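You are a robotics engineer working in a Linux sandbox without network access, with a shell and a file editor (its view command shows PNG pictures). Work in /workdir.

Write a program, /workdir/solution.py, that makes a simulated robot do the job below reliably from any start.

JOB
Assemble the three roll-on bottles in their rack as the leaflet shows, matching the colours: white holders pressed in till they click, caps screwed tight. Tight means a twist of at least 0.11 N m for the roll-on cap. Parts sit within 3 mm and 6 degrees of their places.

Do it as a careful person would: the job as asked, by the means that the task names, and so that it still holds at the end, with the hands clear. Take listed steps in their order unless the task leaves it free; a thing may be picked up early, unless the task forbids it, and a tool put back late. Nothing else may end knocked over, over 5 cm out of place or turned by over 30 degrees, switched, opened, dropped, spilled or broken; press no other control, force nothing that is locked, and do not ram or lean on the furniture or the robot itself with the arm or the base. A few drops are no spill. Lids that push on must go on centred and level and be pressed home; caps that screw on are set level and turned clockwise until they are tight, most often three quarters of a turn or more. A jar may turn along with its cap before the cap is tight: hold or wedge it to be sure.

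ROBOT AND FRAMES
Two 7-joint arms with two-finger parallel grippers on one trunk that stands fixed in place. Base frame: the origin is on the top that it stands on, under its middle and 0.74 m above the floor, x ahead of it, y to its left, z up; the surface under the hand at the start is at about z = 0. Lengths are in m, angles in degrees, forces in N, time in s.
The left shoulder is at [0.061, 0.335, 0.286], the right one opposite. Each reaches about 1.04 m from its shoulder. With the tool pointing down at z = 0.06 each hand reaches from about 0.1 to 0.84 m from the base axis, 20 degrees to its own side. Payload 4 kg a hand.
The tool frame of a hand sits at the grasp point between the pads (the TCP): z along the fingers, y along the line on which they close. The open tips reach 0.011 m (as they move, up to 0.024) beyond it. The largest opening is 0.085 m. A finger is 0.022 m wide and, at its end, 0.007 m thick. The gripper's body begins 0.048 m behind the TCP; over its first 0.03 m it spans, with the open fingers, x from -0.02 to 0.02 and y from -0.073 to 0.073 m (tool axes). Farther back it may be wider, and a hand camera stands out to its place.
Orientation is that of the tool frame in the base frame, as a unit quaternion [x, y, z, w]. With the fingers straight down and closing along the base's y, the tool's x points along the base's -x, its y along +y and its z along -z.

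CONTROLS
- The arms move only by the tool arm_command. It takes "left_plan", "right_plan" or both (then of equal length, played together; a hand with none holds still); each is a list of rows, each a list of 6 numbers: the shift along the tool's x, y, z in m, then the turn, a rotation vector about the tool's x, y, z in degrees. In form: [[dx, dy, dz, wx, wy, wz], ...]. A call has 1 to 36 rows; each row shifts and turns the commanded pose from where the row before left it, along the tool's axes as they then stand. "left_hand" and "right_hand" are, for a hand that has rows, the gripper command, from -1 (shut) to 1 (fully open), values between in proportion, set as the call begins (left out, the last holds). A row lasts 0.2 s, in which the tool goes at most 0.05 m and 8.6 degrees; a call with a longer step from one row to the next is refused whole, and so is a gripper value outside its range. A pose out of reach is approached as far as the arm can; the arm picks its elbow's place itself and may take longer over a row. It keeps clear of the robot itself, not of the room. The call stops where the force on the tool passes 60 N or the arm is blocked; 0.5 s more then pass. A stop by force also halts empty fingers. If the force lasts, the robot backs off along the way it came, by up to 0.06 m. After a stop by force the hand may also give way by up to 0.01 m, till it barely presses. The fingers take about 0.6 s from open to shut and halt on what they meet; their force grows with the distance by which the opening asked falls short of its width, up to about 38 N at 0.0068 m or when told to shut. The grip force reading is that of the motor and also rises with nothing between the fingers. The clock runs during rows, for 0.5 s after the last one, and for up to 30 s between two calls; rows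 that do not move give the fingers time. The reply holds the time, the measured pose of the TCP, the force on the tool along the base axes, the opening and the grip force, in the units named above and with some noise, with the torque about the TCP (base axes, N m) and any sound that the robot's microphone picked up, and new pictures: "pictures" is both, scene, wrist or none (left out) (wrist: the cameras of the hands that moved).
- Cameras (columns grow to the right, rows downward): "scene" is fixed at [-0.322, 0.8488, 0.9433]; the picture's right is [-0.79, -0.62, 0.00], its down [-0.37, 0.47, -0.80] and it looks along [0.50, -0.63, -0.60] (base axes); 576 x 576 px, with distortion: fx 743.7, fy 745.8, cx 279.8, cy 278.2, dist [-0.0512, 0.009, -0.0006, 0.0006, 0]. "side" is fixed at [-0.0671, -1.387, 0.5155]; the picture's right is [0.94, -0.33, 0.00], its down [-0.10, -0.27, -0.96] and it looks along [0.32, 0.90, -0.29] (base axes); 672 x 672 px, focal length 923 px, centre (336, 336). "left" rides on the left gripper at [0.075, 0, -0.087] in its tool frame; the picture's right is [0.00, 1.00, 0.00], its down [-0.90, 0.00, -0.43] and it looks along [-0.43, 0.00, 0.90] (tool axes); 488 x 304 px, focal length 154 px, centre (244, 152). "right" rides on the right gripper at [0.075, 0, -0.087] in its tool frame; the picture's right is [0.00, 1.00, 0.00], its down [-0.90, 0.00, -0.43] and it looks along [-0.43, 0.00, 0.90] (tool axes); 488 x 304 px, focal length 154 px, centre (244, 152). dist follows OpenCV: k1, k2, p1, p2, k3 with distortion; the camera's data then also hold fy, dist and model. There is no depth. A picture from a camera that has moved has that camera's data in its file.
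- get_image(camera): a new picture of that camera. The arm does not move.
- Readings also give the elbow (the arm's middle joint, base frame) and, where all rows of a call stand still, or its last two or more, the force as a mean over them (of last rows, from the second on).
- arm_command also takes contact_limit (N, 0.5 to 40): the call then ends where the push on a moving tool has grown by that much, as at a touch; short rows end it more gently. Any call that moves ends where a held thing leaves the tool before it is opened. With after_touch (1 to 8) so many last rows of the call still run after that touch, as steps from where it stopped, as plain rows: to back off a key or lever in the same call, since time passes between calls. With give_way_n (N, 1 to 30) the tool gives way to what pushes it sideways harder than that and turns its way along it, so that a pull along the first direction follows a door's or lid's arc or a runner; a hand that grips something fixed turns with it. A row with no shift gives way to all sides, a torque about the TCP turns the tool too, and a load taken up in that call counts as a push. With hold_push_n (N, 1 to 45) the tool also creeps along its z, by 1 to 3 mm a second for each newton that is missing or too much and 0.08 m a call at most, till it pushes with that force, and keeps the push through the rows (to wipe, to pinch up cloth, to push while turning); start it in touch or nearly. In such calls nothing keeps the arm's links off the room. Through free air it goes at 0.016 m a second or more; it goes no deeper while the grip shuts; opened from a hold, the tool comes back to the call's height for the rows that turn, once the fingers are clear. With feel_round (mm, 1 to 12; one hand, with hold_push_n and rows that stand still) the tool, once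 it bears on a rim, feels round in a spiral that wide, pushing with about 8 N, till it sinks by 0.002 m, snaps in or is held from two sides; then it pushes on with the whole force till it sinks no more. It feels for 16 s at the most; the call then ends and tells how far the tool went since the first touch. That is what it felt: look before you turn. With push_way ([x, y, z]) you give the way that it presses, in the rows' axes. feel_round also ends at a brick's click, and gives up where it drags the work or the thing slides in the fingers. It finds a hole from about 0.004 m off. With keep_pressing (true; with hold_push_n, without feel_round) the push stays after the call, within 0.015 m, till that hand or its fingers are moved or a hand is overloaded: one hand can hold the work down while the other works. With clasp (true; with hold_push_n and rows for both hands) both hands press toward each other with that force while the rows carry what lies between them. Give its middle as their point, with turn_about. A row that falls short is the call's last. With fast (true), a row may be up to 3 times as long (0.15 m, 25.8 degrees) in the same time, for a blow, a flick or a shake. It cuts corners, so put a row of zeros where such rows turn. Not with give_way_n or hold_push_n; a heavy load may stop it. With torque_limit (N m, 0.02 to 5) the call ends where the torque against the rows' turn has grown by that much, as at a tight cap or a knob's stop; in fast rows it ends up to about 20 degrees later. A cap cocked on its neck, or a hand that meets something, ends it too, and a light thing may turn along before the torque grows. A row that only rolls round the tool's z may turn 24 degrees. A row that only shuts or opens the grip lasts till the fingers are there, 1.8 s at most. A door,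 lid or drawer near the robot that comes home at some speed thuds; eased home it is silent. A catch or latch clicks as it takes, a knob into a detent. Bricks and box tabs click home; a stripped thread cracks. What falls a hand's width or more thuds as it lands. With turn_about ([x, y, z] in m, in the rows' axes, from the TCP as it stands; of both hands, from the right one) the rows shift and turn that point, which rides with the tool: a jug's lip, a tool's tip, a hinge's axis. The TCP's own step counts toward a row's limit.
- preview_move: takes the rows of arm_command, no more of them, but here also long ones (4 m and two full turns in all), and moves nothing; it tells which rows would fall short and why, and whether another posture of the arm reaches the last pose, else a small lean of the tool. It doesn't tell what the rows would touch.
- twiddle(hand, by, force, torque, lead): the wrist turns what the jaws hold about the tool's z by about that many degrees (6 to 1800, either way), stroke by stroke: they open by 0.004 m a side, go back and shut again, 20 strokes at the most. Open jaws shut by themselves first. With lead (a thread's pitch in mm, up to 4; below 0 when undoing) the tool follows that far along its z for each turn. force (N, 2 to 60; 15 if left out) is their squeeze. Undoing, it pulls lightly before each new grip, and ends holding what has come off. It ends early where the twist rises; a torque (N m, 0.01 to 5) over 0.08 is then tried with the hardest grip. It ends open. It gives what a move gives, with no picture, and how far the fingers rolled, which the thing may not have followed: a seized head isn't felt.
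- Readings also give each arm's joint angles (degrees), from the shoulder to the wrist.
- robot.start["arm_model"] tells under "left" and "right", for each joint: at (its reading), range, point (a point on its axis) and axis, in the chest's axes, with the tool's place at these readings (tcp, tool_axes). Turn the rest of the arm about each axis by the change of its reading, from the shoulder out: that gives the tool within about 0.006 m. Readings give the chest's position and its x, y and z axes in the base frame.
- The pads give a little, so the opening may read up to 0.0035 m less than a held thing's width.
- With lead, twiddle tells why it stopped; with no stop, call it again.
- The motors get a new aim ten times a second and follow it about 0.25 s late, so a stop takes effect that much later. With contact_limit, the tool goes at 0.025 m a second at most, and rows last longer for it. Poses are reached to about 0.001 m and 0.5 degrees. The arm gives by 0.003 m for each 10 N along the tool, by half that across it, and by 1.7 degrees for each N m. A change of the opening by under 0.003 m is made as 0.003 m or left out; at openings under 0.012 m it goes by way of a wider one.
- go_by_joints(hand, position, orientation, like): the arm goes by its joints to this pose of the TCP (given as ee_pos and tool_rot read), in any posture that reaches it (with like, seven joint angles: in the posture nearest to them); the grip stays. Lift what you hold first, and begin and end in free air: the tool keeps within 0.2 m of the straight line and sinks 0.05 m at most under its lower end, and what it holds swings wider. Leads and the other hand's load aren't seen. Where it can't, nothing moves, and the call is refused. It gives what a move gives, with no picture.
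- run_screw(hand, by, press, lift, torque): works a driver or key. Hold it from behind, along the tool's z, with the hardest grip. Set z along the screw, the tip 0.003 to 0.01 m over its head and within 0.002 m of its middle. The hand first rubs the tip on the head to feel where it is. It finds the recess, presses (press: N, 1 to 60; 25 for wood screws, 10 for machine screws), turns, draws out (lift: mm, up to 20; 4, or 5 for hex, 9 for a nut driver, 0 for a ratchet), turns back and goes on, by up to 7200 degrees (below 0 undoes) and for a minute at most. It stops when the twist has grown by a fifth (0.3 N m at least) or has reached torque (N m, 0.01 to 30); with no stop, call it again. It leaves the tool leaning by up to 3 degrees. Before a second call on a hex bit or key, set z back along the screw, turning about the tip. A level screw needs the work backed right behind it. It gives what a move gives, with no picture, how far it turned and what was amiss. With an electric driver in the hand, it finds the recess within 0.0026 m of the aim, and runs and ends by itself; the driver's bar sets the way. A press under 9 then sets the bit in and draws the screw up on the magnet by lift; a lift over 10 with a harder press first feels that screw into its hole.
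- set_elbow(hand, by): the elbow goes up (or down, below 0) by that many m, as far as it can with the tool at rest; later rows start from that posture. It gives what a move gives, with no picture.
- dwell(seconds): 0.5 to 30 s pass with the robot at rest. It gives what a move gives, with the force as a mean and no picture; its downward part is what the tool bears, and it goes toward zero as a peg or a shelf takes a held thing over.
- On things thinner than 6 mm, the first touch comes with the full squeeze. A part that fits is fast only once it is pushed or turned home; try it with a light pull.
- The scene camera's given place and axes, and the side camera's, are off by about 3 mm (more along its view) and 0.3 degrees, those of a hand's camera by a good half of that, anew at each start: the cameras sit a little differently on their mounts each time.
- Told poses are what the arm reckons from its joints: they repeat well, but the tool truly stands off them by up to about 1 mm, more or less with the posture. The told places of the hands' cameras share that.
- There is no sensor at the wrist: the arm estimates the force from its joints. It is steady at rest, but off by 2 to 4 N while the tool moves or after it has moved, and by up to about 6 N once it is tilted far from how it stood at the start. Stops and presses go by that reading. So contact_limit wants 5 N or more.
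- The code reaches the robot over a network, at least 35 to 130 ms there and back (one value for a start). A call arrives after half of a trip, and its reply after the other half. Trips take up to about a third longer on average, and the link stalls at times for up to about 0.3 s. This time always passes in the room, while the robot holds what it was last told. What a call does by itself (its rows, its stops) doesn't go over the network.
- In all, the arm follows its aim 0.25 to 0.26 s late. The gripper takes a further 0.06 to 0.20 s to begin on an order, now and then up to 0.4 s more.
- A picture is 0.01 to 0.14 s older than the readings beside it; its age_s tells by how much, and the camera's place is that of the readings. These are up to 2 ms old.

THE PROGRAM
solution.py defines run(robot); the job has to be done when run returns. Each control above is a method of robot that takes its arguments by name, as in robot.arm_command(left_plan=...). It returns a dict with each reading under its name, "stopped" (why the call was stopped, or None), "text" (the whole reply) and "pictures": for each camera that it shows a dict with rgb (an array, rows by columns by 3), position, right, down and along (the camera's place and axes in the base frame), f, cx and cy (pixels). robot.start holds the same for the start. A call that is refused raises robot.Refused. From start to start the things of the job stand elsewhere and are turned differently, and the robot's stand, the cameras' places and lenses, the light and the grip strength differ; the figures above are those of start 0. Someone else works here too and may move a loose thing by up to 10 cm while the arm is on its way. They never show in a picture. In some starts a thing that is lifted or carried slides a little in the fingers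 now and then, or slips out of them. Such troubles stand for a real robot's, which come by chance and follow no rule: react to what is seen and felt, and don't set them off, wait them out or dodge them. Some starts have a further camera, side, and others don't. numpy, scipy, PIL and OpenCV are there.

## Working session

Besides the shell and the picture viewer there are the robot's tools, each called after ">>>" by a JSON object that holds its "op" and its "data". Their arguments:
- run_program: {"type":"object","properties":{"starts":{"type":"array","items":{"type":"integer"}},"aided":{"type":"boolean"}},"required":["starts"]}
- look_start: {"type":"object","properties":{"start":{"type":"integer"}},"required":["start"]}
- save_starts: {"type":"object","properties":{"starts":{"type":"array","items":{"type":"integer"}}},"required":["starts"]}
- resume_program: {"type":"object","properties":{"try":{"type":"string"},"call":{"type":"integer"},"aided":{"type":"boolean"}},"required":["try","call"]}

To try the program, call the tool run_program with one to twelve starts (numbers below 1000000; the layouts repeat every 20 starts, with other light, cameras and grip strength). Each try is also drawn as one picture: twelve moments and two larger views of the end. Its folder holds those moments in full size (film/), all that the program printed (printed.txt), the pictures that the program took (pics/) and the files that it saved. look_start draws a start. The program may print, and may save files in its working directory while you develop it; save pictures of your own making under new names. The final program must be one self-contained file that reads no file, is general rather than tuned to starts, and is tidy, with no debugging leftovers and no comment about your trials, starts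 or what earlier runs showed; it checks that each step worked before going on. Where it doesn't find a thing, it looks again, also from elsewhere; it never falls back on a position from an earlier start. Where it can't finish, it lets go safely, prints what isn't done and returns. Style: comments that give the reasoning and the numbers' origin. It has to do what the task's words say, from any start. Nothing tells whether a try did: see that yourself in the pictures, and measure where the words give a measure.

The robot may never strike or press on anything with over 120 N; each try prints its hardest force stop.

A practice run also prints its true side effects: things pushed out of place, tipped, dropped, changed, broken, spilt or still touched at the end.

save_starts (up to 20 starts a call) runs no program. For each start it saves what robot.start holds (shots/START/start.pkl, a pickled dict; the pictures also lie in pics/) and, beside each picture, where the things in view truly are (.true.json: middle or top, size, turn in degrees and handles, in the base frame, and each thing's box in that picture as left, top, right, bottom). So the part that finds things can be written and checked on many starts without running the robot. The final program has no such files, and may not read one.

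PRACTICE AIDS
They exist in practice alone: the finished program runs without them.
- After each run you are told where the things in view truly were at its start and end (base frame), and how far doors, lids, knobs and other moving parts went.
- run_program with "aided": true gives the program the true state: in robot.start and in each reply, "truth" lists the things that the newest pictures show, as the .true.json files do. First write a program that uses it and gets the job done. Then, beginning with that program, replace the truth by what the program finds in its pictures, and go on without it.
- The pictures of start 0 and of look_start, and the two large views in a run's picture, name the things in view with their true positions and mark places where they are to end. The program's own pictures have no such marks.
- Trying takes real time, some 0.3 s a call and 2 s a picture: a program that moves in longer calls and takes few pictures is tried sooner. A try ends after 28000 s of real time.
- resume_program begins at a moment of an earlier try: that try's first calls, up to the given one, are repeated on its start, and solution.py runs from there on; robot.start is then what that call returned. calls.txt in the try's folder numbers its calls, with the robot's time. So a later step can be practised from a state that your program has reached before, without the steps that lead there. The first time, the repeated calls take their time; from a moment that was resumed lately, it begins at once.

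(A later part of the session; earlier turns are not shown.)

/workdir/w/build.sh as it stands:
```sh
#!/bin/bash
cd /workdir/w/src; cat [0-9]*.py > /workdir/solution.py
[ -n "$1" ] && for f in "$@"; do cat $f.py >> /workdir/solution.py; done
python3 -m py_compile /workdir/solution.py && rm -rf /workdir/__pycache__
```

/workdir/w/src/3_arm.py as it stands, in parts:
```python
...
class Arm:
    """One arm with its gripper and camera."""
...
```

View /workdir/w/z.png

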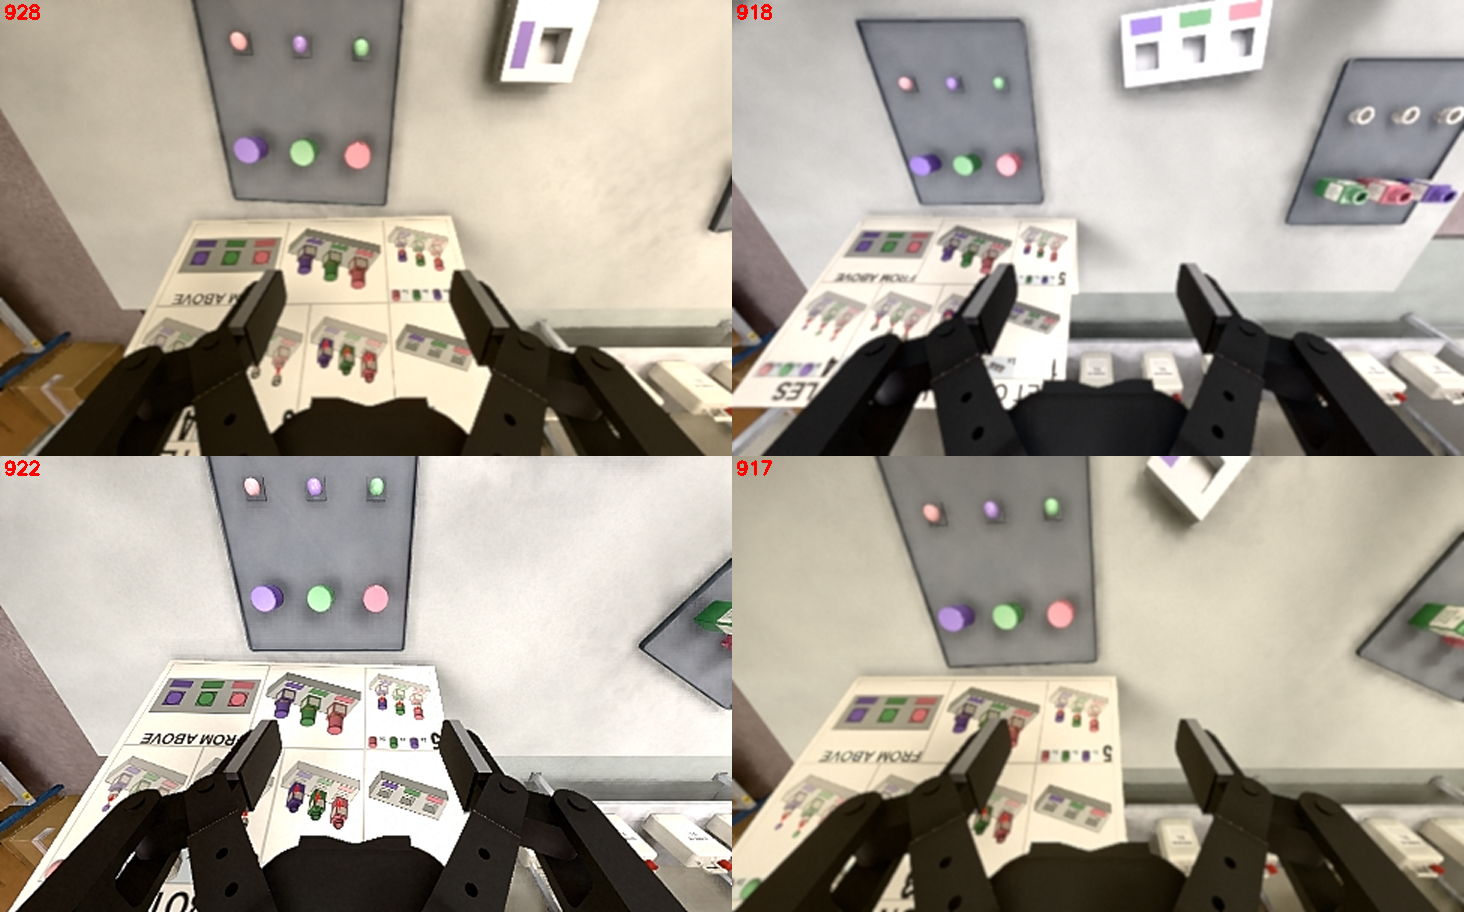

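```bash
cd /workdir/w && ./build.sh dev
```

```text
(no output)
```

>>> {"op": "run_program", "data": {"starts": [928,922,918,917,921,927,933,939]}}

```text
start 928: the program ran to its end; ended at 754 s after 371 calls; force stops 0; side effects: none; picture: runs/026_start928/film.png
truly, at the start (base frame, m): capping rack middle [0.23, -0.108, 0.015], turned -1.0 degrees; roll-on bottle middle [0.439, 0.361, 0.04], turned -77.0 degrees; roller ball middle [0.287, -0.461, 0.013], turned -93.0 degrees; roll-on bottle middle [0.455, 0.291, 0.04], turned -77.0 degrees; roller ball middle [0.293, -0.317, 0.013], turned -93.0 degrees; roll-on bottle middle [0.423, 0.431, 0.04], turned -77.0 degrees; roller ball middle [0.29, -0.389, 0.013], turned -93.0 degrees; ball holder middle [0.306, 0.405, 0.015], turned -77.0 degrees; roll-on cap middle [0.413, -0.323, 0.023], turned -93.0 degrees; ball holder middle [0.322, 0.334, 0.015], turned -77.0 degrees; roll-on cap middle [0.41, -0.395, 0.023], turned -93.0 degrees; ball holder middle [0.338, 0.264, 0.015], turned -77.0 degrees; roll-on cap middle [0.407, -0.467, 0.023], turned -93.0 degrees; roll-on leaflet middle [0.612, -0.383, 0.133], turned -89.0 degrees; second roll-on tray middle [0.35, -0.392, 0.006], turned -93.0 degrees; first roll-on tray middle [0.381, 0.348, 0.006], turned -77.0 degrees
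truly, at the end (base frame, m): capping rack middle [0.23, -0.105, 0.015], turned -10.0 degrees; roll-on bottle middle [0.167, -0.086, 0.045], turned -100.0 degrees; roller ball middle [0.167, -0.085, 0.089], turned -55.0 degrees; roll-on bottle middle [0.232, -0.098, 0.045], turned -100.0 degrees; roller ball middle [0.232, -0.097, 0.089], turned -107.0 degrees; roll-on bottle middle [0.296, -0.109, 0.045], turned -102.0 degrees; roller ball middle [0.296, -0.109, 0.089], turned -142.0 degrees; ball holder middle [0.296, -0.109, 0.081], turned 165.0 degrees; roll-on cap middle [0.167, -0.086, 0.084], turned 47.0 degrees; ball holder middle [0.232, -0.098, 0.081], turned -176.0 degrees; roll-on cap middle [0.232, -0.098, 0.084], turned 62.0 degrees; ball holder middle [0.167, -0.086, 0.081], turned -162.0 degrees; roll-on cap middle [0.296, -0.109, 0.084], turned 60.0 degrees; second roll-on tray middle [0.35, -0.392, 0.006], turned -93.0 degrees; first roll-on tray middle [0.381, 0.348, 0.006], turned -77.0 degrees; roll-on leaflet middle [0.612, -0.383, 0.133], turned -89.0 degrees
real 1353 cpu 26

start 922: the program ran to its end; ended at 751 s after 391 calls; force stops 0; side effects: none; picture: runs/026_start922/film.png
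truly, at the start (base frame, m): capping rack middle [0.194, -0.018, 0.015], turned -97.0 degrees; roll-on bottle middle [0.48, 0.29, 0.04], turned -118.0 degrees; roller ball middle [0.3, -0.407, 0.013], turned -90.0 degrees; roll-on bottle middle [0.446, 0.226, 0.04], turned -118.0 degrees; roller ball middle [0.3, -0.263, 0.013], turned -90.0 degrees; roll-on bottle middle [0.514, 0.353, 0.04], turned -118.0 degrees; roller ball middle [0.3, -0.335, 0.013], turned -90.0 degrees; ball holder middle [0.408, 0.41, 0.015], turned -118.0 degrees; roll-on cap middle [0.42, -0.263, 0.023], turned -90.0 degrees; ball holder middle [0.374, 0.347, 0.015], turned -118.0 degrees; roll-on cap middle [0.42, -0.335, 0.023], turned -90.0 degrees; ball holder middle [0.34, 0.283, 0.015], turned -118.0 degrees; roll-on cap middle [0.42, -0.407, 0.023], turned -90.0 degrees; roll-on leaflet middle [0.616, -0.379, 0.133], turned -92.0 degrees; second roll-on tray middle [0.36, -0.335, 0.006], turned -90.0 degrees; first roll-on tray middle [0.427, 0.318, 0.006], turned -118.0 degrees
truly, at the end (base frame, m): capping rack middle [0.192, -0.018, 0.015], turned -101.0 degrees; roll-on bottle middle [0.212, 0.046, 0.045], turned 78.0 degrees; roller ball middle [0.212, 0.046, 0.089], turned 91.0 degrees; roll-on bottle middle [0.2, -0.019, 0.045], turned 167.0 degrees; roller ball middle [0.2, -0.019, 0.089], turned 31.0 degrees; roll-on bottle middle [0.188, -0.084, 0.045], turned 167.0 degrees; roller ball middle [0.187, -0.084, 0.089], turned 53.0 degrees; ball holder middle [0.2, -0.019, 0.081], turned 78.0 degrees; roll-on cap middle [0.212, 0.046, 0.084], turned -146.0 degrees; ball holder middle [0.212, 0.046, 0.081], turned 98.0 degrees; roll-on cap middle [0.2, -0.019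, 0.084], turned -148.0 degrees; ball holder middle [0.188, -0.084, 0.081], turned 106.0 degrees; roll-on cap middle [0.188, -0.084, 0.084], turned -133.0 degrees; second roll-on tray middle [0.36, -0.335, 0.006], turned -90.0 degrees; first roll-on tray middle [0.427, 0.318, 0.006], turned -118.0 degrees; roll-on leaflet middle [0.616, -0.379, 0.133], turned -92.0 degrees
real 1348 cpu 27

start 918: the program ran to its end; ended at 710 s after 374 calls; force stops 0; side effects: none; picture: runs/026_start918/film.png
truly, at the start (base frame, m): capping rack middle [0.197, 0.06, 0.015], turned -83.0 degrees; roll-on bottle middle [0.408, 0.426, 0.04], turned -90.0 degrees; roller ball middle [0.244, -0.371, 0.013], turned -90.0 degrees; roll-on bottle middle [0.408, 0.354, 0.04], turned -90.0 degrees; roller ball middle [0.244, -0.227, 0.013], turned -90.0 degrees; roll-on bottle middle [0.408, 0.498, 0.04], turned -90.0 degrees; roller ball middle [0.244, -0.299, 0.013], turned -90.0 degrees; ball holder middle [0.288, 0.498, 0.015], turned -90.0 degrees; roll-on cap middle [0.364, -0.227, 0.023], turned -90.0 degrees; ball holder middle [0.288, 0.426, 0.015], turned -90.0 degrees; roll-on cap middle [0.364, -0.299, 0.023], turned -90.0 degrees; ball holder middle [0.288, 0.354, 0.015], turned -90.0 degrees; roll-on cap middle [0.364, -0.371, 0.023], turned -90.0 degrees; first roll-on tray middle [0.348, 0.426, 0.006], turned -90.0 degrees; roll-on leaflet middle [0.568, -0.33, 0.133], turned -91.0 degrees; second roll-on tray middle [0.304, -0.299, 0.006], turned -90.0 degrees
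truly, at the end (base frame, m): capping rack middle [0.197, 0.06, 0.015], turned -83.0 degrees; roll-on bottle middle [0.197, 0.126, 0.045], turned 95.0 degrees; roller ball middle [0.197, 0.127, 0.089], turned 107.0 degrees; roll-on bottle middle [0.205, 0.061, 0.045], turned -175.0 degrees; roller ball middle [0.205, 0.061, 0.089], turned -38.0 degrees; roll-on bottle middle [0.212, -0.005, 0.045], turned -175.0 degrees; roller ball middle [0.213, -0.005, 0.089], turned 41.0 degrees; ball holder middle [0.197, 0.126, 0.081], turned 110.0 degrees; roll-on cap middle [0.197, 0.126, 0.084], turned -145.0 degrees; ball holder middle [0.205, 0.061, 0.081], turned 95.0 degrees; roll-on cap middle [0.205, 0.061, 0.084], turned -130.0 degrees; ball holder middle [0.212, -0.005, 0.081], turned 125.0 degrees; roll-on cap middle [0.212, -0.005, 0.084], turned -115.0 degrees; first roll-on tray middle [0.348, 0.426, 0.006], turned -90.0 degrees; second roll-on tray middle [0.304, -0.299, 0.006], turned -90.0 degrees; roll-on leaflet middle [0.568, -0.33, 0.133], turned -91.0 degrees
real 1239 cpu 27

start 917: the program ran to its end; ended at 751 s after 386 calls; force stops 0; side effects: none; picture: runs/026_start917/film.png
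truly, at the start (base frame, m): capping rack middle [0.2, -0.005, 0.015], turned -37.0 degrees; roll-on bottle middle [0.442, 0.393, 0.04], turned -111.0 degrees; roller ball middle [0.296, -0.349, 0.013], turned -88.0 degrees; roll-on bottle middle [0.416, 0.325, 0.04], turned -111.0 degrees; roller ball middle [0.29, -0.205, 0.013], turned -88.0 degrees; roll-on bottle middle [0.468, 0.46, 0.04], turned -111.0 degrees; roller ball middle [0.293, -0.277, 0.013], turned -88.0 degrees; ball holder middle [0.356, 0.503, 0.015], turned -111.0 degrees; roll-on cap middle [0.41, -0.2, 0.023], turned -88.0 degrees; ball holder middle [0.33, 0.436, 0.015], turned -111.0 degrees; roll-on cap middle [0.413, -0.272, 0.023], turned -88.0 degrees; ball holder middle [0.304, 0.369, 0.015], turned -111.0 degrees; roll-on cap middle [0.416, -0.344, 0.023], turned -88.0 degrees; second roll-on tray middle [0.353, -0.274, 0.006], turned -88.0 degrees; roll-on leaflet middle [0.61, -0.33, 0.133], turned -90.0 degrees; first roll-on tray middle [0.386, 0.414, 0.006], turned -111.0 degrees
truly, at the end (base frame, m): capping rack middle [0.2, -0.005, 0.015], turned -37.0 degrees; roll-on bottle middle [0.152, 0.041, 0.045], turned 51.0 degrees; roller ball middle [0.152, 0.04, 0.089], turned 65.0 degrees; roll-on bottle middle [0.205, 0.001, 0.045], turned -129.0 degrees; roller ball middle [0.205, 0.001, 0.089], turned 23.0 degrees; roll-on bottle middle [0.258, -0.038, 0.045], turned -129.0 degrees; roller ball middle [0.258, -0.038, 0.089], turned 124.0 degrees; ball holder middle [0.152, 0.041, 0.081], turned 105.0 degrees; roll-on cap middle [0.152, 0.041, 0.084], turned -127.0 degrees; ball holder middle [0.258, -0.038, 0.081], turned 120.0 degrees; roll-on cap middle [0.205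, 0.001, 0.084], turned -142.0 degrees; ball holder middle [0.205, 0.001, 0.081], turned 120.0 degrees; roll-on cap middle [0.258, -0.038, 0.084], turned -127.0 degrees; first roll-on tray middle [0.386, 0.414, 0.006], turned -111.0 degrees; second roll-on tray middle [0.353, -0.274, 0.006], turned -88.0 degrees; roll-on leaflet middle [0.61, -0.33, 0.133], turned -90.0 degrees
real 1356 cpu 24

start 921: the program ran to its end; ended at 1044 s after 466 calls; force stops 0; side effects: none; picture: runs/026_start921/film.png
truly, at the start (base frame, m): capping rack middle [0.14, -0.039, 0.015], turned 69.0 degrees; roll-on bottle middle [0.422, 0.405, 0.04], turned -96.0 degrees; roller ball middle [0.244, -0.375, 0.013], turned -87.0 degrees; roll-on bottle middle [0.415, 0.334, 0.04], turned -96.0 degrees; roller ball middle [0.237, -0.231, 0.013], turned -87.0 degrees; roll-on bottle middle [0.43, 0.477, 0.04], turned -96.0 degrees; roller ball middle [0.241, -0.303, 0.013], turned -87.0 degrees; ball holder middle [0.311, 0.49, 0.015], turned -96.0 degrees; roll-on cap middle [0.356, -0.224, 0.023], turned -87.0 degrees; ball holder middle [0.303, 0.418, 0.015], turned -96.0 degrees; roll-on cap middle [0.36, -0.296, 0.023], turned -87.0 degrees; ball holder middle [0.295, 0.346, 0.015], turned -96.0 degrees; roll-on cap middle [0.364, -0.368, 0.023], turned -87.0 degrees; roll-on leaflet middle [0.56, -0.33, 0.133], turned -90.0 degrees; second roll-on tray middle [0.3, -0.3, 0.006], turned -87.0 degrees; first roll-on tray middle [0.363, 0.412, 0.006], turned -96.0 degrees
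truly, at the end (base frame, m): capping rack middle [0.138, -0.039, 0.015], turned 62.0 degrees; roll-on bottle middle [0.101, -0.094, 0.045], turned 152.0 degrees; roller ball middle [0.101, -0.093, 0.089], turned -108.0 degrees; roll-on bottle middle [0.131, -0.035, 0.045], turned -119.0 degrees; roller ball middle [0.132, -0.035, 0.089], turned -76.0 degrees; roll-on bottle middle [0.162, 0.023, 0.045], turned 150.0 degrees; roller ball middle [0.162, 0.023, 0.089], turned -45.0 degrees; ball holder middle [0.162, 0.023, 0.081], turned -172.0 degrees; roll-on cap middle [0.101, -0.094, 0.084], turned 80.0 degrees; ball holder middle [0.131, -0.035, 0.081], turned -154.0 degrees; roll-on cap middle [0.131, -0.035, 0.084], turned 108.0 degrees; ball holder middle [0.101, -0.094, 0.081], turned -139.0 degrees; roll-on cap middle [0.162, 0.023, 0.084], turned 94.0 degrees; first roll-on tray middle [0.363, 0.412, 0.006], turned -96.0 degrees; second roll-on tray middle [0.3, -0.3, 0.006], turned -87.0 degrees; roll-on leaflet middle [0.562, -0.329, 0.133], turned -89.0 degrees
Mishap: the violet bottle slid in the fingers.
Mishap: the right arm didn't get there (stopped (right hand): the held thing left the tool; the commanded pose is now the measured one).
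real 1867 cpu 79

start 927: the program ran to its end; ended at 768 s after 400 calls; force stops 0; side effects: none; picture: runs/026_start927/film.png
truly, at the start (base frame, m): capping rack middle [0.212, 0.196, 0.015], turned -149.0 degrees; roll-on bottle middle [0.414, 0.455, 0.04], turned -87.0 degrees; roller ball middle [0.245, -0.31, 0.013], turned -90.0 degrees; roll-on bottle middle [0.418, 0.383, 0.04], turned -87.0 degrees; roller ball middle [0.245, -0.166, 0.013], turned -90.0 degrees; roll-on bottle middle [0.41, 0.526, 0.04], turned -87.0 degrees; roller ball middle [0.245, -0.238, 0.013], turned -90.0 degrees; ball holder middle [0.291, 0.52, 0.015], turned -87.0 degrees; roll-on cap middle [0.365, -0.166, 0.023], turned -90.0 degrees; ball holder middle [0.295, 0.448, 0.015], turned -87.0 degrees; roll-on cap middle [0.365, -0.238, 0.023], turned -90.0 degrees; ball holder middle [0.299, 0.376, 0.015], turned -87.0 degrees; roll-on cap middle [0.365, -0.31, 0.023], turned -90.0 degrees; first roll-on tray middle [0.355, 0.451, 0.006], turned -87.0 degrees; second roll-on tray middle [0.305, -0.238, 0.006], turned -90.0 degrees; roll-on leaflet middle [0.57, -0.308, 0.133], turned -90.0 degrees
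truly, at the end (base frame, m): capping rack middle [0.211, 0.195, 0.015], turned -152.0 degrees; roll-on bottle middle [0.274, 0.219, 0.045], turned -153.0 degrees; roller ball middle [0.274, 0.219, 0.089], turned 34.0 degrees; roll-on bottle middle [0.215, 0.188, 0.045], turned -65.0 degrees; roller ball middle [0.215, 0.188, 0.089], turned -38.0 degrees; roll-on bottle middle [0.157, 0.157, 0.045], turned -155.0 degrees; roller ball middle [0.157, 0.157, 0.089], turned -4.0 degrees; ball holder middle [0.157, 0.157, 0.081], turned 133.0 degrees; roll-on cap middle [0.274, 0.219, 0.084], turned 162.0 degrees; ball holder middle [0.215, 0.188, 0.081], turned -104.0 degrees; roll-on cap middle [0.215, 0.188, 0.084], turned 160.0 degrees; ball holder middle [0.274, 0.219, 0.081], turned -32.0 degrees; roll-on cap middle [0.157, 0.157, 0.084], turned 175.0 degrees; first roll-on tray middle [0.355, 0.451, 0.006], turned -87.0 degrees; roll-on leaflet middle [0.57, -0.308, 0.133], turned -90.0 degrees; second roll-on tray middle [0.305, -0.238, 0.006], turned -90.0 degrees
real 1376 cpu 30

start 933: the program ran to its end; ended at 801 s after 412 calls; force stops 0; side effects: none; picture: runs/026_start933/film.png
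truly, at the start (base frame, m): capping rack middle [0.208, 0.01, 0.015], turned 142.0 degrees; roll-on bottle middle [0.459, 0.439, 0.04], turned -95.0 degrees; roller ball middle [0.3, -0.307, 0.013], turned -90.0 degrees; roll-on bottle middle [0.453, 0.367, 0.04], turned -95.0 degrees; roller ball middle [0.3, -0.163, 0.013], turned -90.0 degrees; roll-on bottle middle [0.465, 0.511, 0.04], turned -95.0 degrees; roller ball middle [0.3, -0.235, 0.013], turned -90.0 degrees; ball holder middle [0.346, 0.521, 0.015], turned -95.0 degrees; roll-on cap middle [0.42, -0.163, 0.023], turned -90.0 degrees; ball holder middle [0.339, 0.449, 0.015], turned -95.0 degrees; roll-on cap middle [0.42, -0.235, 0.023], turned -90.0 degrees; ball holder middle [0.333, 0.377, 0.015], turned -95.0 degrees; roll-on cap middle [0.42, -0.307, 0.023], turned -90.0 degrees; roll-on leaflet middle [0.616, -0.256, 0.133], turned -89.0 degrees; second roll-on tray middle [0.36, -0.235, 0.006], turned -90.0 degrees; first roll-on tray middle [0.399, 0.444, 0.006], turned -95.0 degrees
truly, at the end (base frame, m): capping rack middle [0.208, 0.011, 0.015], turned 141.0 degrees; roll-on bottle middle [0.254, -0.037, 0.045], turned 140.0 degrees; roller ball middle [0.254, -0.037, 0.089], turned -35.0 degrees; roll-on bottle middle [0.203, 0.005, 0.045], turned -131.0 degrees; roller ball middle [0.203, 0.005, 0.089], turned -58.0 degrees; roll-on bottle middle [0.151, 0.046, 0.045], turned -131.0 degrees; roller ball middle [0.151, 0.046, 0.089], turned -53.0 degrees; ball holder middle [0.151, 0.046, 0.081], turned -121.0 degrees; roll-on cap middle [0.254, -0.037, 0.084], turned 111.0 degrees; ball holder middle [0.254, -0.037, 0.081], turned -120.0 degrees; roll-on cap middle [0.203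, 0.005, 0.084], turned 155.0 degrees; ball holder middle [0.203, 0.005, 0.081], turned -104.0 degrees; roll-on cap middle [0.151, 0.046, 0.084], turned 169.0 degrees; first roll-on tray middle [0.399, 0.444, 0.006], turned -95.0 degrees; yellow t-shirt middle [0.11, -0.586, 0.035], its own corners (two of the hem, then the upper outer ends) [[0.105, -0.667, 0.002], [0.087, -0.591, 0.001], [0.208, -0.57, 0.001], [0.037, -0.647, 0.003]], the middle of its top edge [0.163, -0.494, 0.002], 17% lying open; second roll-on tray middle [0.36, -0.235, 0.006], turned -90.0 degrees
real 1402 cpu 27

start 939: the program ran to its end; ended at 1000 s after 531 calls; force stops 0; side effects: none; picture: runs/026_start939/film.png
truly, at the start (base frame, m): capping rack middle [0.252, -0.055, 0.015], turned 172.0 degrees; roll-on bottle middle [0.502, 0.304, 0.04], turned -98.0 degrees; roller ball middle [0.3, -0.407, 0.013], turned -90.0 degrees; roll-on bottle middle [0.492, 0.232, 0.04], turned -98.0 degrees; roller ball middle [0.3, -0.263, 0.013], turned -90.0 degrees; roll-on bottle middle [0.512, 0.375, 0.04], turned -98.0 degrees; roller ball middle [0.3, -0.335, 0.013], turned -90.0 degrees; ball holder middle [0.394, 0.392, 0.015], turned -98.0 degrees; roll-on cap middle [0.42, -0.263, 0.023], turned -90.0 degrees; ball holder middle [0.383, 0.321, 0.015], turned -98.0 degrees; roll-on cap middle [0.42, -0.335, 0.023], turned -90.0 degrees; ball holder middle [0.373, 0.25, 0.015], turned -98.0 degrees; roll-on cap middle [0.42, -0.407, 0.023], turned -90.0 degrees; roll-on leaflet middle [0.617, -0.397, 0.133], turned -90.0 degrees; second roll-on tray middle [0.36, -0.335, 0.006], turned -90.0 degrees; first roll-on tray middle [0.443, 0.312, 0.006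], turned -98.0 degrees
truly, at the end (base frame, m): capping rack middle [0.252, -0.055, 0.015], turned 171.0 degrees; roll-on bottle middle [0.316, -0.073, 0.045], turned 170.0 degrees; roller ball middle [0.316, -0.073, 0.089], turned 7.0 degrees; roll-on bottle middle [0.251, -0.063, 0.045], turned -101.0 degrees; roller ball middle [0.251, -0.063, 0.089], turned -24.0 degrees; roll-on bottle middle [0.186, -0.053, 0.045], turned -101.0 degrees; roller ball middle [0.185, -0.053, 0.089], turned -49.0 degrees; ball holder middle [0.316, -0.073, 0.081], turned -89.0 degrees; roll-on cap middle [0.316, -0.073, 0.084], turned 155.0 degrees; ball holder middle [0.186, -0.053, 0.081], turned -95.0 degrees; roll-on cap middle [0.251, -0.063, 0.084], turned 125.0 degrees; ball holder middle [0.251, -0.063, 0.081], turned -61.0 degrees; roll-on cap middle [0.186, -0.053, 0.084], turned 154.0 degrees; second roll-on tray middle [0.36, -0.335, 0.006], turned -90.0 degrees; first roll-on tray middle [0.443, 0.312, 0.006], turned -98.0 degrees; roll-on leaflet middle [0.617, -0.397, 0.133], turned -90.0 degrees
Mishap: the violet cap slid in the fingers.
Mishap: the violet cap slid in the fingers.
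Mishap: the violet cap slid in the fingers.
Mishap: the violet cap slid in the fingers.
Mishap: the violet cap slid in the fingers.
Mishap: the violet cap slid in the fingers.
real 1776 cpu 34
```

```bash
cd /workdir/w; for s in 928 921 922 927 918; do echo == $s; awk '/rolled/{p=1} /# keys/{next} p{print} /# twist/{p=0}' ../runs/026_start$s/log.txt | sed -E 's/.* h([-0-9.]+) .* T([-0-9.]+) .*/\1:\2/' | awk '/twist/{printf "=> %.2f\n",$3; next} {printf "%s ", $0}'; grep "# rack" ../runs/026_start$s/log.txt | tail -7 | sed 's/np.float64//g' | awk '{printf "%s ", $(NF-2)}'; echo; done; grep -h "# keys" ../runs/026_start928/log.txt | head -1
```

```text
== 928
33.3:0.07 33.3:0.07 32.0:0.08 31.3:0.18 30.7:0.52 29.5:0.02 => 0.50
18.1:0.01 18.1:0.01 17.2:0.02 16.0:0.09 15.6:0.58 14.6:0.0 => 0.58
-46.0:0.01 -46.0:0.01 -47.0:0.0 -48.4:0.01 -49.2:0.18 -49.5:0.6 -51.1:-0.08 => 0.68
-0.0 -0.23 -2.91 -3.26 -0.1 -0.12 -5.56 
== 921
-2.3:-0.12 -2.3:-0.12 -3.7:-0.15 -4.7:-0.14 -5.7:0.04 -6.5:0.29 -7.5:-0.19 => 0.48
-1.8:-0.13 -1.8:-0.13 -3.1:-0.1 -4.2:0.1 -4.7:0.55 -5.7:-0.01 => 0.56
57.4:-0.13 57.4:-0.13 56.4:-0.17 55.4:-0.04 55.0:0.45 53.7:-0.12 => 0.57
0.03 -0.02 -0.68 -0.01 -4.58 0.02 -1.92 
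== 922
18.1:-0.06 18.1:-0.07 17.2:-0.08 16.2:0.28 15.6:0.09 => 0.19
-3.3:0.03 -3.3:0.04 -4.2:0.06 -5.2:0.26 -5.7:0.76 -7.2:-0.04 => 0.80
-6.7:0.03 -6.7:0.02 -7.6:0.1 -8.9:0.01 -10.1:0.04 -10.4:0.44 -11.5:-0.04 => 0.48
0.01 -0.26 0.0 -2.41 0.0 0.0 -1.64 
== 927
-27.4:-0.03 -27.4:-0.03 -28.9:-0.11 -29.9:-0.1 -30.9:0.05 -31.7:0.41 -32.6:-0.07 => 0.48
-40.9:-0.03 -40.9:-0.02 -42.2:-0.06 -43.4:-0.14 -44.3:0.16 -45.4:0.19 -46.7:0.18 -48.3:0.14 -49.4:0.11 -50.4:0.19 -51.6:0.08 -53.1:0.21 -53.6:0.0 => 0.21
72.5:-0.04 72.5:-0.04 71.4:-0.03 70.0:-0.01 68.9:-0.07 68.5:0.37 67.6:-0.14 => 0.51
0.06 0.02 -0.09 -0.03 -0.69 -3.14 -0.02 
== 918
14.6:0.12 14.6:0.11 13.6:0.13 12.6:0.26 11.7:0.47 10.7:0.09 => 0.38
8.1:0.09 8.1:0.11 7.0:0.12 6.1:0.34 5.4:0.67 4.4:0.07 => 0.60
15.5:0.03 15.5:0.03 14.5:0.0 13.6:0.25 12.9:0.51 11.9:0.05 => 0.46
-0.0 -0.02 0.0 -0.2 0.0 -0.12 0.0 
  # keys ['stopped', 'text', 't', 'chest position', 'chest axes', 'fingers rolled', 'strokes', 'pictures']
```

```bash
cd /workdir/w && grep -E "=====|in hand|Mishap|# close|# foot|view" ../runs/026_start939/log.txt | sed 's/np.float64//g' | awk '/view/{v=$2; next} /=====/{printf "\n%s %s: ", $3,$4; next} /in hand/{printf "v%s hand(%s %s) ", v,$4,$5; next} /foot/{printf "foot %.4f ", $3; next} /close/{printf "close %s ", $NF; next} {printf "%s", $0}' | grep cap; echo; awk '/left the tool/{p=1} p' ../runs/026_start921/log.txt | sed 's/np.float64//g' | cut -c1-200 | head -50; grep -B8 -m1 "left the tool" ../runs/026_start921/log.txt | cut -c1-200
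```

```text
cap pink: close 0.92 v72 hand(-2.8 0.79) v73 hand(-2.8 0.56) foot 0.0700 
cap green: close 1.0 v80 hand(-0.0 0.92) v81 hand(2.4 0.88) foot 0.0701 
cap violet: close 1.0 v86 hand(-0.1 0.94) v87 hand(3.2 0.99) Mishap: the violet cap slid in the fingers.
cap violet: close 1.0 v92 hand(0.4 0.84) v93 hand(3.2 0.99) Mishap: the violet cap slid in the fingers.
cap violet: close 1.0 v98 hand(0.1 0.97) v99 hand(2.7 0.95) Mishap: the violet cap slid in the fingers.
cap violet: close 1.0 v104 hand(-0.1 0.91) v105 hand(2.7 0.97) Mishap: the violet cap slid in the fingers.
cap violet: close 0.99 v110 hand(-0.1 0.92) v111 hand(3.1 0.99) Mishap: the violet cap slid in the fingers.
cap violet: close 1.0 v116 hand(0.0 0.9) v117 hand(2.7 0.99) Mishap: the violet cap slid in the fingers.
cap violet: close 1.0 v122 hand(0.3 0.91) v123 hand(2.8 0.97) foot 0.0701 

      572.4 r [161.7  16.8 148.1] h9.4 l0.6 w8.4 g0.0 F[-1.0, -0.5, 0.8] T-0.13 q[ 71  20  -3 116   0  44 -64] stopped (right hand): the held thing left the tool; the commanded pose is now the measure
Mishap: the right arm didn't get there (stopped (right hand): the held thing left the tool; the commanded pose is now the measured one).
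    [view 77 right]
  # 
      574.2 r [162.   16.6 148.1] h9.4 l0.6 w21.3 g0.0 F[-1.0, -0.4, 0.9] T-0.14 q[ 71  20  -3 116   0  44 -64] 
  # ===== ball violet
  # round 0.2
      575.2 r [201.2  30.7 149.6] h5.3 l0.3 w21.3 g0.1 F[0.0, 0.2, -0.1] T-0.11 q[ 68  22  -1 111   0  47 -63] 
      576.5 r [199.9  31.  150.6] h4.8 l0.5 w84.7 g0.0 F[0.8, 0.6, 0.8] T-0.17 q[ 68  22  -1 112   0  46 -64] 
    [view 78 right]
      583.9 r [119.3  52.4 149.8] h144.7 l0.2 w84.7 g0.0 F[0.3, -0.3, 0.0] T-0.14 q[ 80  22  -2 111   1  46  63] 
      585.1 r [118.8  53.1 149.6] h145.2 l0.3 w84.7 g0.1 F[0.9, -0.2, 0.5] T-0.09 q[ 80  22  -2 112   1  46  64] 
    [view 79 right]
  # rack [-0.1422 -0.167   0.    ] 0.08 1.0 131.0
  # at seat ball [([0.0, 0.0, 0.0], (0.0), 85), ([0.0, 0.0, 6.0], (0.0), 88), ([0.0, 0.0, 12.0], (0.0), 90)]
  # round 0.2
      592.5 r [211.5  20.1 149.7] h3.1 l0.2 w84.7 g0.1 F[-0.2, -0.6, 0.7] T-0.16 q[ 66  22   0 112   0  46 -63] 
      593.8 r [212.   19.6 149.9] h2.7 l0.2 w84.7 g0.1 F[0.5, 0.4, 0.1] T-0.13 q[ 67  22   0 112   0  46 -64] 
    [view 80 right]
      601.2 r [131.6  44.9 149.6] h142.8 l0.3 w84.7 g0.1 F[0.8, -0.4, 1.2] T-0.1 q[ 80  22   1 112   0  46  64] 
      602.4 r [130.4  44.7 150.2] h142.9 l0.4 w84.7 g0.0 F[-0.1, -0.4, 0.2] T-0.04 q[ 80  22   1 112  -1  46  65] 
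    [view 81 right]
  # all [('pink cap', [356.0, -222.0, 18.0], 0, 0, 0.97, 59), ('pink cap', [356.0, -221.0, 23.0], 180, 0, 0.52, 11)]
      607.8 r [ 349.8 -280.2  269.7] h0.2 l0.3 w84.7 g0.1 F[0.3, -0.8, 0.4] T-0.16 q[ 18   0   9 113   0  66  -9] 
      609.1 r [ 350.  -279.7  269.9] h-0.3 l0.4 w84.7 g0.1 F[1.7, -0.6, 0.5] T-0.21 q[ 19   1   9 113   0  66 -10] 
    [view 82 right]
      611.8 r [ 350.1 -440.5  269.9] h-0.3 l0.3 w84.7 g0.1 F[0.3, 0.3, 1.4] T-0.1 q[-13   3   8 111   0  66  21] 
      613.0 r [ 350.  -439.2  269.6] h0.2 l0.3 w84.7 g0.1 F[0.7, 0.0, 0.7] T-0.14 q[-14   3   8 111  -1  66  22] 
    [view 83 right]
  # all [('green cap', [361.0, -296.0, 23.0], 0, 0, 1.0, 61), ('violet ball', [452.0, -514.0, 8.0], 0, 0, 0.95, 29), ('violet cap', [365.0, -368.0, 23.0], 0, 0, 0.91, 51), ('pink cap', [356.0, -221.0,
  # round 12.0
      623.1 r [ 420.7 -545.5  150.2] h225.0 l0.1 w84.7 g0.1 F[0.4, 0.0, 0.2] T-0.13 q[ -30   26    1  105    0   49 -103] 
      624.3 r [ 420.7 -546.9  149.3] h224.7 l0.1 w84.7 g0.1 F[0.5, 0.1, 0.5] T-0.1 q[ -31   26    1  105   -1   49 -104] 
    [view 84 right]
      625.5 r [ 420.2 -545.9  220.4] h224.5 l0.1 w84.7 g0.1 F[1.2, 0.6, -0.3] T-0.17 q[ -30   20    2   99   -1   61 -104] 
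      638.9 r [ 426.5 -477.9  219.8] h124.7 l0.1 w84.7 g0.2 F[0.1, -0.3, 0.7] T-0.12 q[-25  17  -3 103   1  60 146] 
      640.3 r [ 426.6 -477.2  150. ] h125.1 l0.3 w84.7 g0.0 F[1.2, -0.1, -0.7] T-0.18 q[-23  23  -1 110   1  47 146] 
    [view 85 right]
  # all [('violet ball', [453.0, -515.0, 8.0], 0, 0, 1.0, 33), ('violet cap', [365.0, -368.0, 23.0], 0, 0, 1.04, 96), ('violet cap', [364.0, -360.0, 22.0], 85, -86, 0.52, 11), ('violet cap', [545.0, -
  # plan 124.3
      643.6 r [ 426.9 -477.1  220.5] h125.1 l0.3 w84.7 g0.0 F[1.1, 0.1, -0.2] T-0.16 q[-23  17  -2 103   1  59 146] 
      659.0 r [ 453.9 -514.9  220.1] h180.3 l11.3 w84.7 g0.1 F[0.3, 0.6, -0.2] T-0.12 q[ -26   16    4  106   -9   48 -144] 
      660.9 r [ 453.3 -514.5   65.2] h179.8 l10.6 w36.1 g0.1 F[1.5, -1.1, -0.4] T-0.09 q[ -30   32   -1  117  -13   21 -139] 
    [view 86 right]
  # close [ 0.4537 -0.5151 -0.    ] [ 0.8959 -0.2162  0.    ] 0.0 1.0
      662.4 r [ 454.8 -515.6   47.4] h179.9 l10.6 w28.1 g0.1 F[0.8, 0.6, 0.4] T-0.13 q[ -30   35   -1  118  -14   19 -138] 
      663.7 r [ 455.  -514.8   31.1] h179.9 l11.0 w28.1 g0.0 F[-0.3, -0.9, 2.5] T-0.05 q[ -30   37   -2  119  -15   15 -138] 
      665.5 r [ 454.9 -514.7   31.2] h179.8 l11.3 w16.0 g27.1 F[0.8, 0.3, 0.5] T-0.02 q[ -31   37   -3  119  -15   15 -137] 
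    [view 87 right]
  # in hand 0.3 1.0
    [view 75 right]
  # close [ 0.2409 -0.3026  0.005 ] [ 1.2701 -0.4495  0.    ] 0.0 0.96
      563.5 r [ 240.5 -302.6   52.2] h15.1 l13.8 w28.1 g0.1 F[0.8, -0.2, 0.5] T-0.11 q[  9  27  -1 141   4  26   1] 
      564.8 r [ 240.9 -302.8   35.8] h15.1 l13.9 w28.1 g0.1 F[0.4, 0.9, -0.1] T-0.02 q[ 10  31  -1 142   4  22   1] 
      566.6 r [ 240.9 -302.7   35.9] h15.1 l13.9 w16.0 g27.6 F[0.5, 0.8, -0.2] T-0.03 q[ 10  31  -1 142   4  22   1] 
    [view 76 right]
  # in hand -0.0 0.8
      568.2 r [ 242.1 -302.4  148.6] h15.1 l13.8 w16.0 g27.5 F[0.5, 0.3, -0.4] T-0.12 q[  8  10  -2 134   2  51   3] 
      572.4 r [161.7  16.8 148.1] h9.4 l0.6 w8.4 g0.0 F[-1.0, -0.5, 0.8] T-0.13 q[ 71  20  -3 116   0  44 -64] stopped (right hand): the held thing left the tool; the commanded pose is now the measure
```

```bash
cd /workdir/w; ls; wc -l src/*; cat build.sh; cat sub.py; cat src/1_model.py
```

```text
base.py
build.sh
e1.py
e2.py
e3.py
e4.py
lf.py
lib.py
m_left.png
m_right.png
m_scene_0.png
m_scene_12.png
m_scene_18.png
m_scene_6.png
m_side_0.png
m_side_12.png
m_side_18.png
m_side_6.png
meas.py
meas2.py
mis.sh
mont.py
mont.txt
sheet.py
src
src_v1
src_v2
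src_v3
src_v4
src_v5
sub.py
sumlog.sh
t1.py
t10.py
t11.py
t12.pkl
t12.py
t13.py
t14.py
t15.py
t16.py
t17.py
t18.py
t2.py
t3.py
t4.py
t5.py
t6.py
t7.py
t8.py
t9.py
vis0.py
z.png
z.py
z2.png
  248 src/1_model.py
  367 src/2_vision.py
  199 src/3_arm.py
  689 src/4_job.py
   35 src/chaos.py
   49 src/dev.py
   19 src/exp.py
   21 src/exp2.py
 1627 total
#!/bin/bash
cd /workdir/w/src; cat [0-9]*.py > /workdir/solution.py
[ -n "$1" ] && for f in "$@"; do cat $f.py >> /workdir/solution.py; done
python3 -m py_compile /workdir/solution.py && rm -rf /workdir/__pycache__
def sub(p,a,b):
    p={'J':'src/4_job.py','V':'src/2_vision.py','M':'src/1_model.py','A':'src/3_arm.py'}.get(p,p)
    s=open(p).read(); assert s.count(a)==1,(s.count(a),a); open(p,'w').write(s.replace(a,b))
"""Assemble the three roll-on bottles in their rack.

The leaflet's steps are done in its order: bottles into the pockets of their colour, white
holders pressed into the necks, balls into the holders, caps screwed on.  Everything is found
with the hand cameras, by fitting the outlines of the parts' known shapes to the pictures.

Lengths are in m and angles in degrees.  The parts' sizes were measured in close-up pictures.
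"""
from dataclasses import dataclass, replace
from functools import cache
from itertools import combinations, pairwise, product

import cv2
import numpy as np
from scipy.ndimage import map_coordinates
from scipy.optimize import least_squares
from scipy.spatial.transform import Rotation as Rot

UP = np.array([0.0, 0.0, 1.0])
HUES = {"pink": 352, "green": 122, "violet": 262}  # in the order of the rack's patches
GOLD = 38

# Heights above the table.
TRAY_FLOOR = 0.005
RACK_TOP = 0.030

# The rack, in its own frame: x along the row of pockets, each with its colour patch beside it.
RACK_SIZE = (0.200, 0.084)
PITCH = 0.066
POCKET_Y = 0.008
PATCH_Y, PATCH_SIZE = -0.027, (0.044, 0.018)

# The parts, each from the middle of its foot.
HEIGHT = {"bottle": 0.069, "holder": 0.020, "ball": 0.016, "cap": 0.036}
WIDTH = {"bottle": 0.032, "holder": 0.023, "ball": 0.016, "cap": 0.031}
SHOULDER, NECK_RADIUS, MOUTH_RADIUS = 0.055, 0.012, 0.009
STEM, STEM_RADIUS, CUP_RADIUS = 0.008, 0.0085, 0.0084
CAP_MOUTH, CAP_BAND = 0.0123, 0.004  # a gold band runs round the cap's open end
LYING = {"bottle": 90, "holder": 70, "cap": 90}  # a fallen part's tilt; a holder rests on stem and cup

# The height of each part's foot when it is home, felt with the fingers.
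HOME = {"bottle": 0.010, "holder": 0.071, "ball": 0.081, "cap": 0.066}


def wrap(angle, period=360):
    return (angle + period / 2) % period - period / 2


def turned(angle):
    return Rot.from_euler("z", angle, degrees=True)


def tipped(heading, tip):
    """The turn of something whose top has tipped over towards `heading` by `tip`."""
    return turned(heading) * Rot.from_euler("y", tip, degrees=True)


def bearing(vector):
    return np.degrees(np.arctan2(vector[1], vector[0]))


def towards(angle):
    return turned(angle).apply([1.0, 0.0, 0.0])


def apart(first, second):
    """The distance between two points, seen from above."""
    return np.linalg.norm((first - second)[:2])


def circle(radius, z):
    angles = np.linspace(0, 2 * np.pi, 48, endpoint=False)
    return np.c_[radius * np.cos(angles), radius * np.sin(angles), np.full(48, z)]


def cylinder(radius, low, high):
    return np.vstack([circle(radius, low), circle(radius, high)])


def rounded(radius, low, high, cut):
    """A cylinder whose upper edge is cut back."""
    return np.vstack([cylinder(radius, low, high - cut), circle(radius - cut, high)])


def rectangle(x, y, size, z):
    return np.array([[x + i * size[0] / 2, y + j * size[1] / 2, z] for i in (-1, 1) for j in (-1, 1)])


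def bottle_body(low):
    """A square prism whose edges are rounded off, as if cut back by 0.8 mm."""
    cut = 0.0008
    full, less = WIDTH["bottle"], WIDTH["bottle"] - 2 * cut
    sides = [rectangle(0, 0, size, z) for size in ((full, less), (less, full)) for z in (low + cut, SHOULDER - cut)]
    return np.vstack(sides + [rectangle(0, 0, (less, less), z) for z in (low, SHOULDER)])


def sphere(radius):
    latitudes = np.radians(np.arange(-85, 86, 10))
    return np.vstack([circle(radius * np.cos(a), radius * (1 + np.sin(a))) for a in latitudes])


@dataclass
class Outline:
    """Convex pieces whose joint outline shows as a fall of `signal` to `contrast` of its value."""
    signal: str
    contrast: float
    pieces: list
    seen_from: tuple = (-90, 90)  # the camera's elevations over the first piece, in the part's frame


def outlines(kind, colour, seated=False):
    """What a camera sees of a thing, loose or in its seat; the first entry is its silhouette."""
    if kind == "rack":
        return [Outline(c, 0.4, [rectangle(PITCH * (i - 1), PATCH_Y, PATCH_SIZE, RACK_TOP)])
                for i, c in enumerate(HUES)]
    top, radius = HEIGHT[kind], WIDTH[kind] / 2
    above, below = (18, 90), (-90, -18)  # from flatter angles a mouth is only a slit
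    if kind == "bottle":
        body = bottle_body(RACK_TOP - HOME[kind] if seated else 0)
        return [Outline(colour, 0.4, [body, rounded(NECK_RADIUS, SHOULDER, top, 0.001)]),
                Outline("dark", 0.85, [circle(MOUTH_RADIUS, top)], above)]
    if kind == "holder":
        stem = [] if seated else [cylinder(STEM_RADIUS, 0, STEM)]
        # On the light table little more than its rim stands out.
        return [Outline("white", 0.92, [rounded(radius, STEM, top, 0.0006)] + stem),
                Outline("white", 0.92, [circle(radius - 0.0004, top)], above),
                Outline("dark", 0.85, [circle(CUP_RADIUS, top)], above)]
    if kind == "cap":
        return [Outline(colour, 0.4, [rounded(radius, CAP_BAND, top, 0.002)], (-18, 90)),
                Outline(colour, 0.4, [rounded(radius, 0, top, 0.002)], below),
                Outline("dark", 0.85, [circle(CAP_MOUTH, 0)], below)]
    return [Outline(colour, 0.4, [sphere(radius)])]


SURFACE = {kind: np.vstack(outlines(kind, "")[0].pieces) for kind in HEIGHT}
SURFACE["cap"] = rounded(WIDTH["cap"] / 2, 0, HEIGHT["cap"], 0.002)


@dataclass
class Pose:
    pos: np.ndarray
    rot: Rot

    def __call__(self, points):
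        return self.rot.apply(np.array(points, float)) + self.pos

    def __mul__(self, other):
        return Pose(self(other.pos), self.rot * other.rot)

    def inv(self):
        return Pose(-self.rot.inv().apply(self.pos), self.rot.inv())

    def shifted(self, shift):
        return Pose(self.pos + shift, self.rot)

    @property
    def yaw(self):
        return bearing(self.rot.apply([1, 0, 0]))

    @property
    def axis(self):
        return self.rot.apply(UP)

    @property
    def tilt(self):
        return np.degrees(np.arccos(np.clip(self.axis[2], -1, 1)))


def upright(x, y, z, yaw=0.0):
    return Pose(np.array([x, y, z], float), turned(yaw))


@dataclass
class Thing:
    kind: str
    colour: str
    pose: Pose
    score: float = 0.0  # how well the pictures bear it out, 0 to 1
    extent: float = 1.0  # how many pixels of outline that rests on

    def __str__(self):
        return f"{self.colour} {self.kind}"

    @property
    def surface(self):
        return self.pose(SURFACE[self.kind])

    @property
    def middle(self):
        return self.pose([0, 0, HEIGHT[self.kind] / 2])


def posed(kind, middle, rot):
    """The pose of a part with this middle."""
    return Pose(middle - rot.apply(UP * HEIGHT[kind] / 2), rot)


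def resting_height(kind, rot):
    """How high a part's middle is over the ground that it rests on."""
    return -Thing(kind, "", posed(kind, np.zeros(3), rot)).surface[:, 2].min()


@dataclass
class Block:
    """An upright box to keep clear of or to look past; `radius` grows its sides and rounds them."""
    x: float
    y: float
    top: float
    size: tuple = (0.0, 0.0)
    yaw: float = 0.0
    radius: float = 0.0
    bottom: float = -1.0

    def gaps(self, points):
        """How far points are from it; below 0 inside."""
        def joint(first, second):
            return np.where(np.minimum(first, second) > 0, np.hypot(first, second), np.maximum(first, second))

        local = (points[:, 0] - self.x + 1j * (points[:, 1] - self.y)) * np.exp(-1j * np.radians(self.yaw))
        beside = joint(abs(local.real) - self.size[0] / 2, abs(local.imag) - self.size[1] / 2) - self.radius
        return joint(beside, points[:, 2] - self.top)

    def hides(self, eye, points):
        half = np.array(self.size) / 2 + self.radius
        return hidden(eye, points, upright(self.x, self.y, 0, self.yaw), [[*-half, self.bottom], [*half, self.top]])


def block_round(points, radius=0.0):
    (x, y), size, yaw = cv2.minAreaRect(np.float32(points[:, :2] * 1000))
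    return Block(x / 1000, y / 1000, points[:, 2].max(), np.array(size) / 1000, yaw, radius)


def hidden(eye, points, frame, box):
    """Which points lie in or behind a box, given by two corners in that frame."""
    start, ends = frame.inv()(eye), frame.inv()(points)
    cuts = (np.array(box) - start)[:, None] / np.where(ends == start, 1e-9, ends - start)
    enter, leave = cuts.min(0).max(1), cuts.max(0).min(1)
    return (enter < leave) & (enter < 1) & (leave > 0)


class Trouble(Exception):
    """A step that did not work."""


class Lost(Trouble):
    """A part was not found from anywhere."""
```

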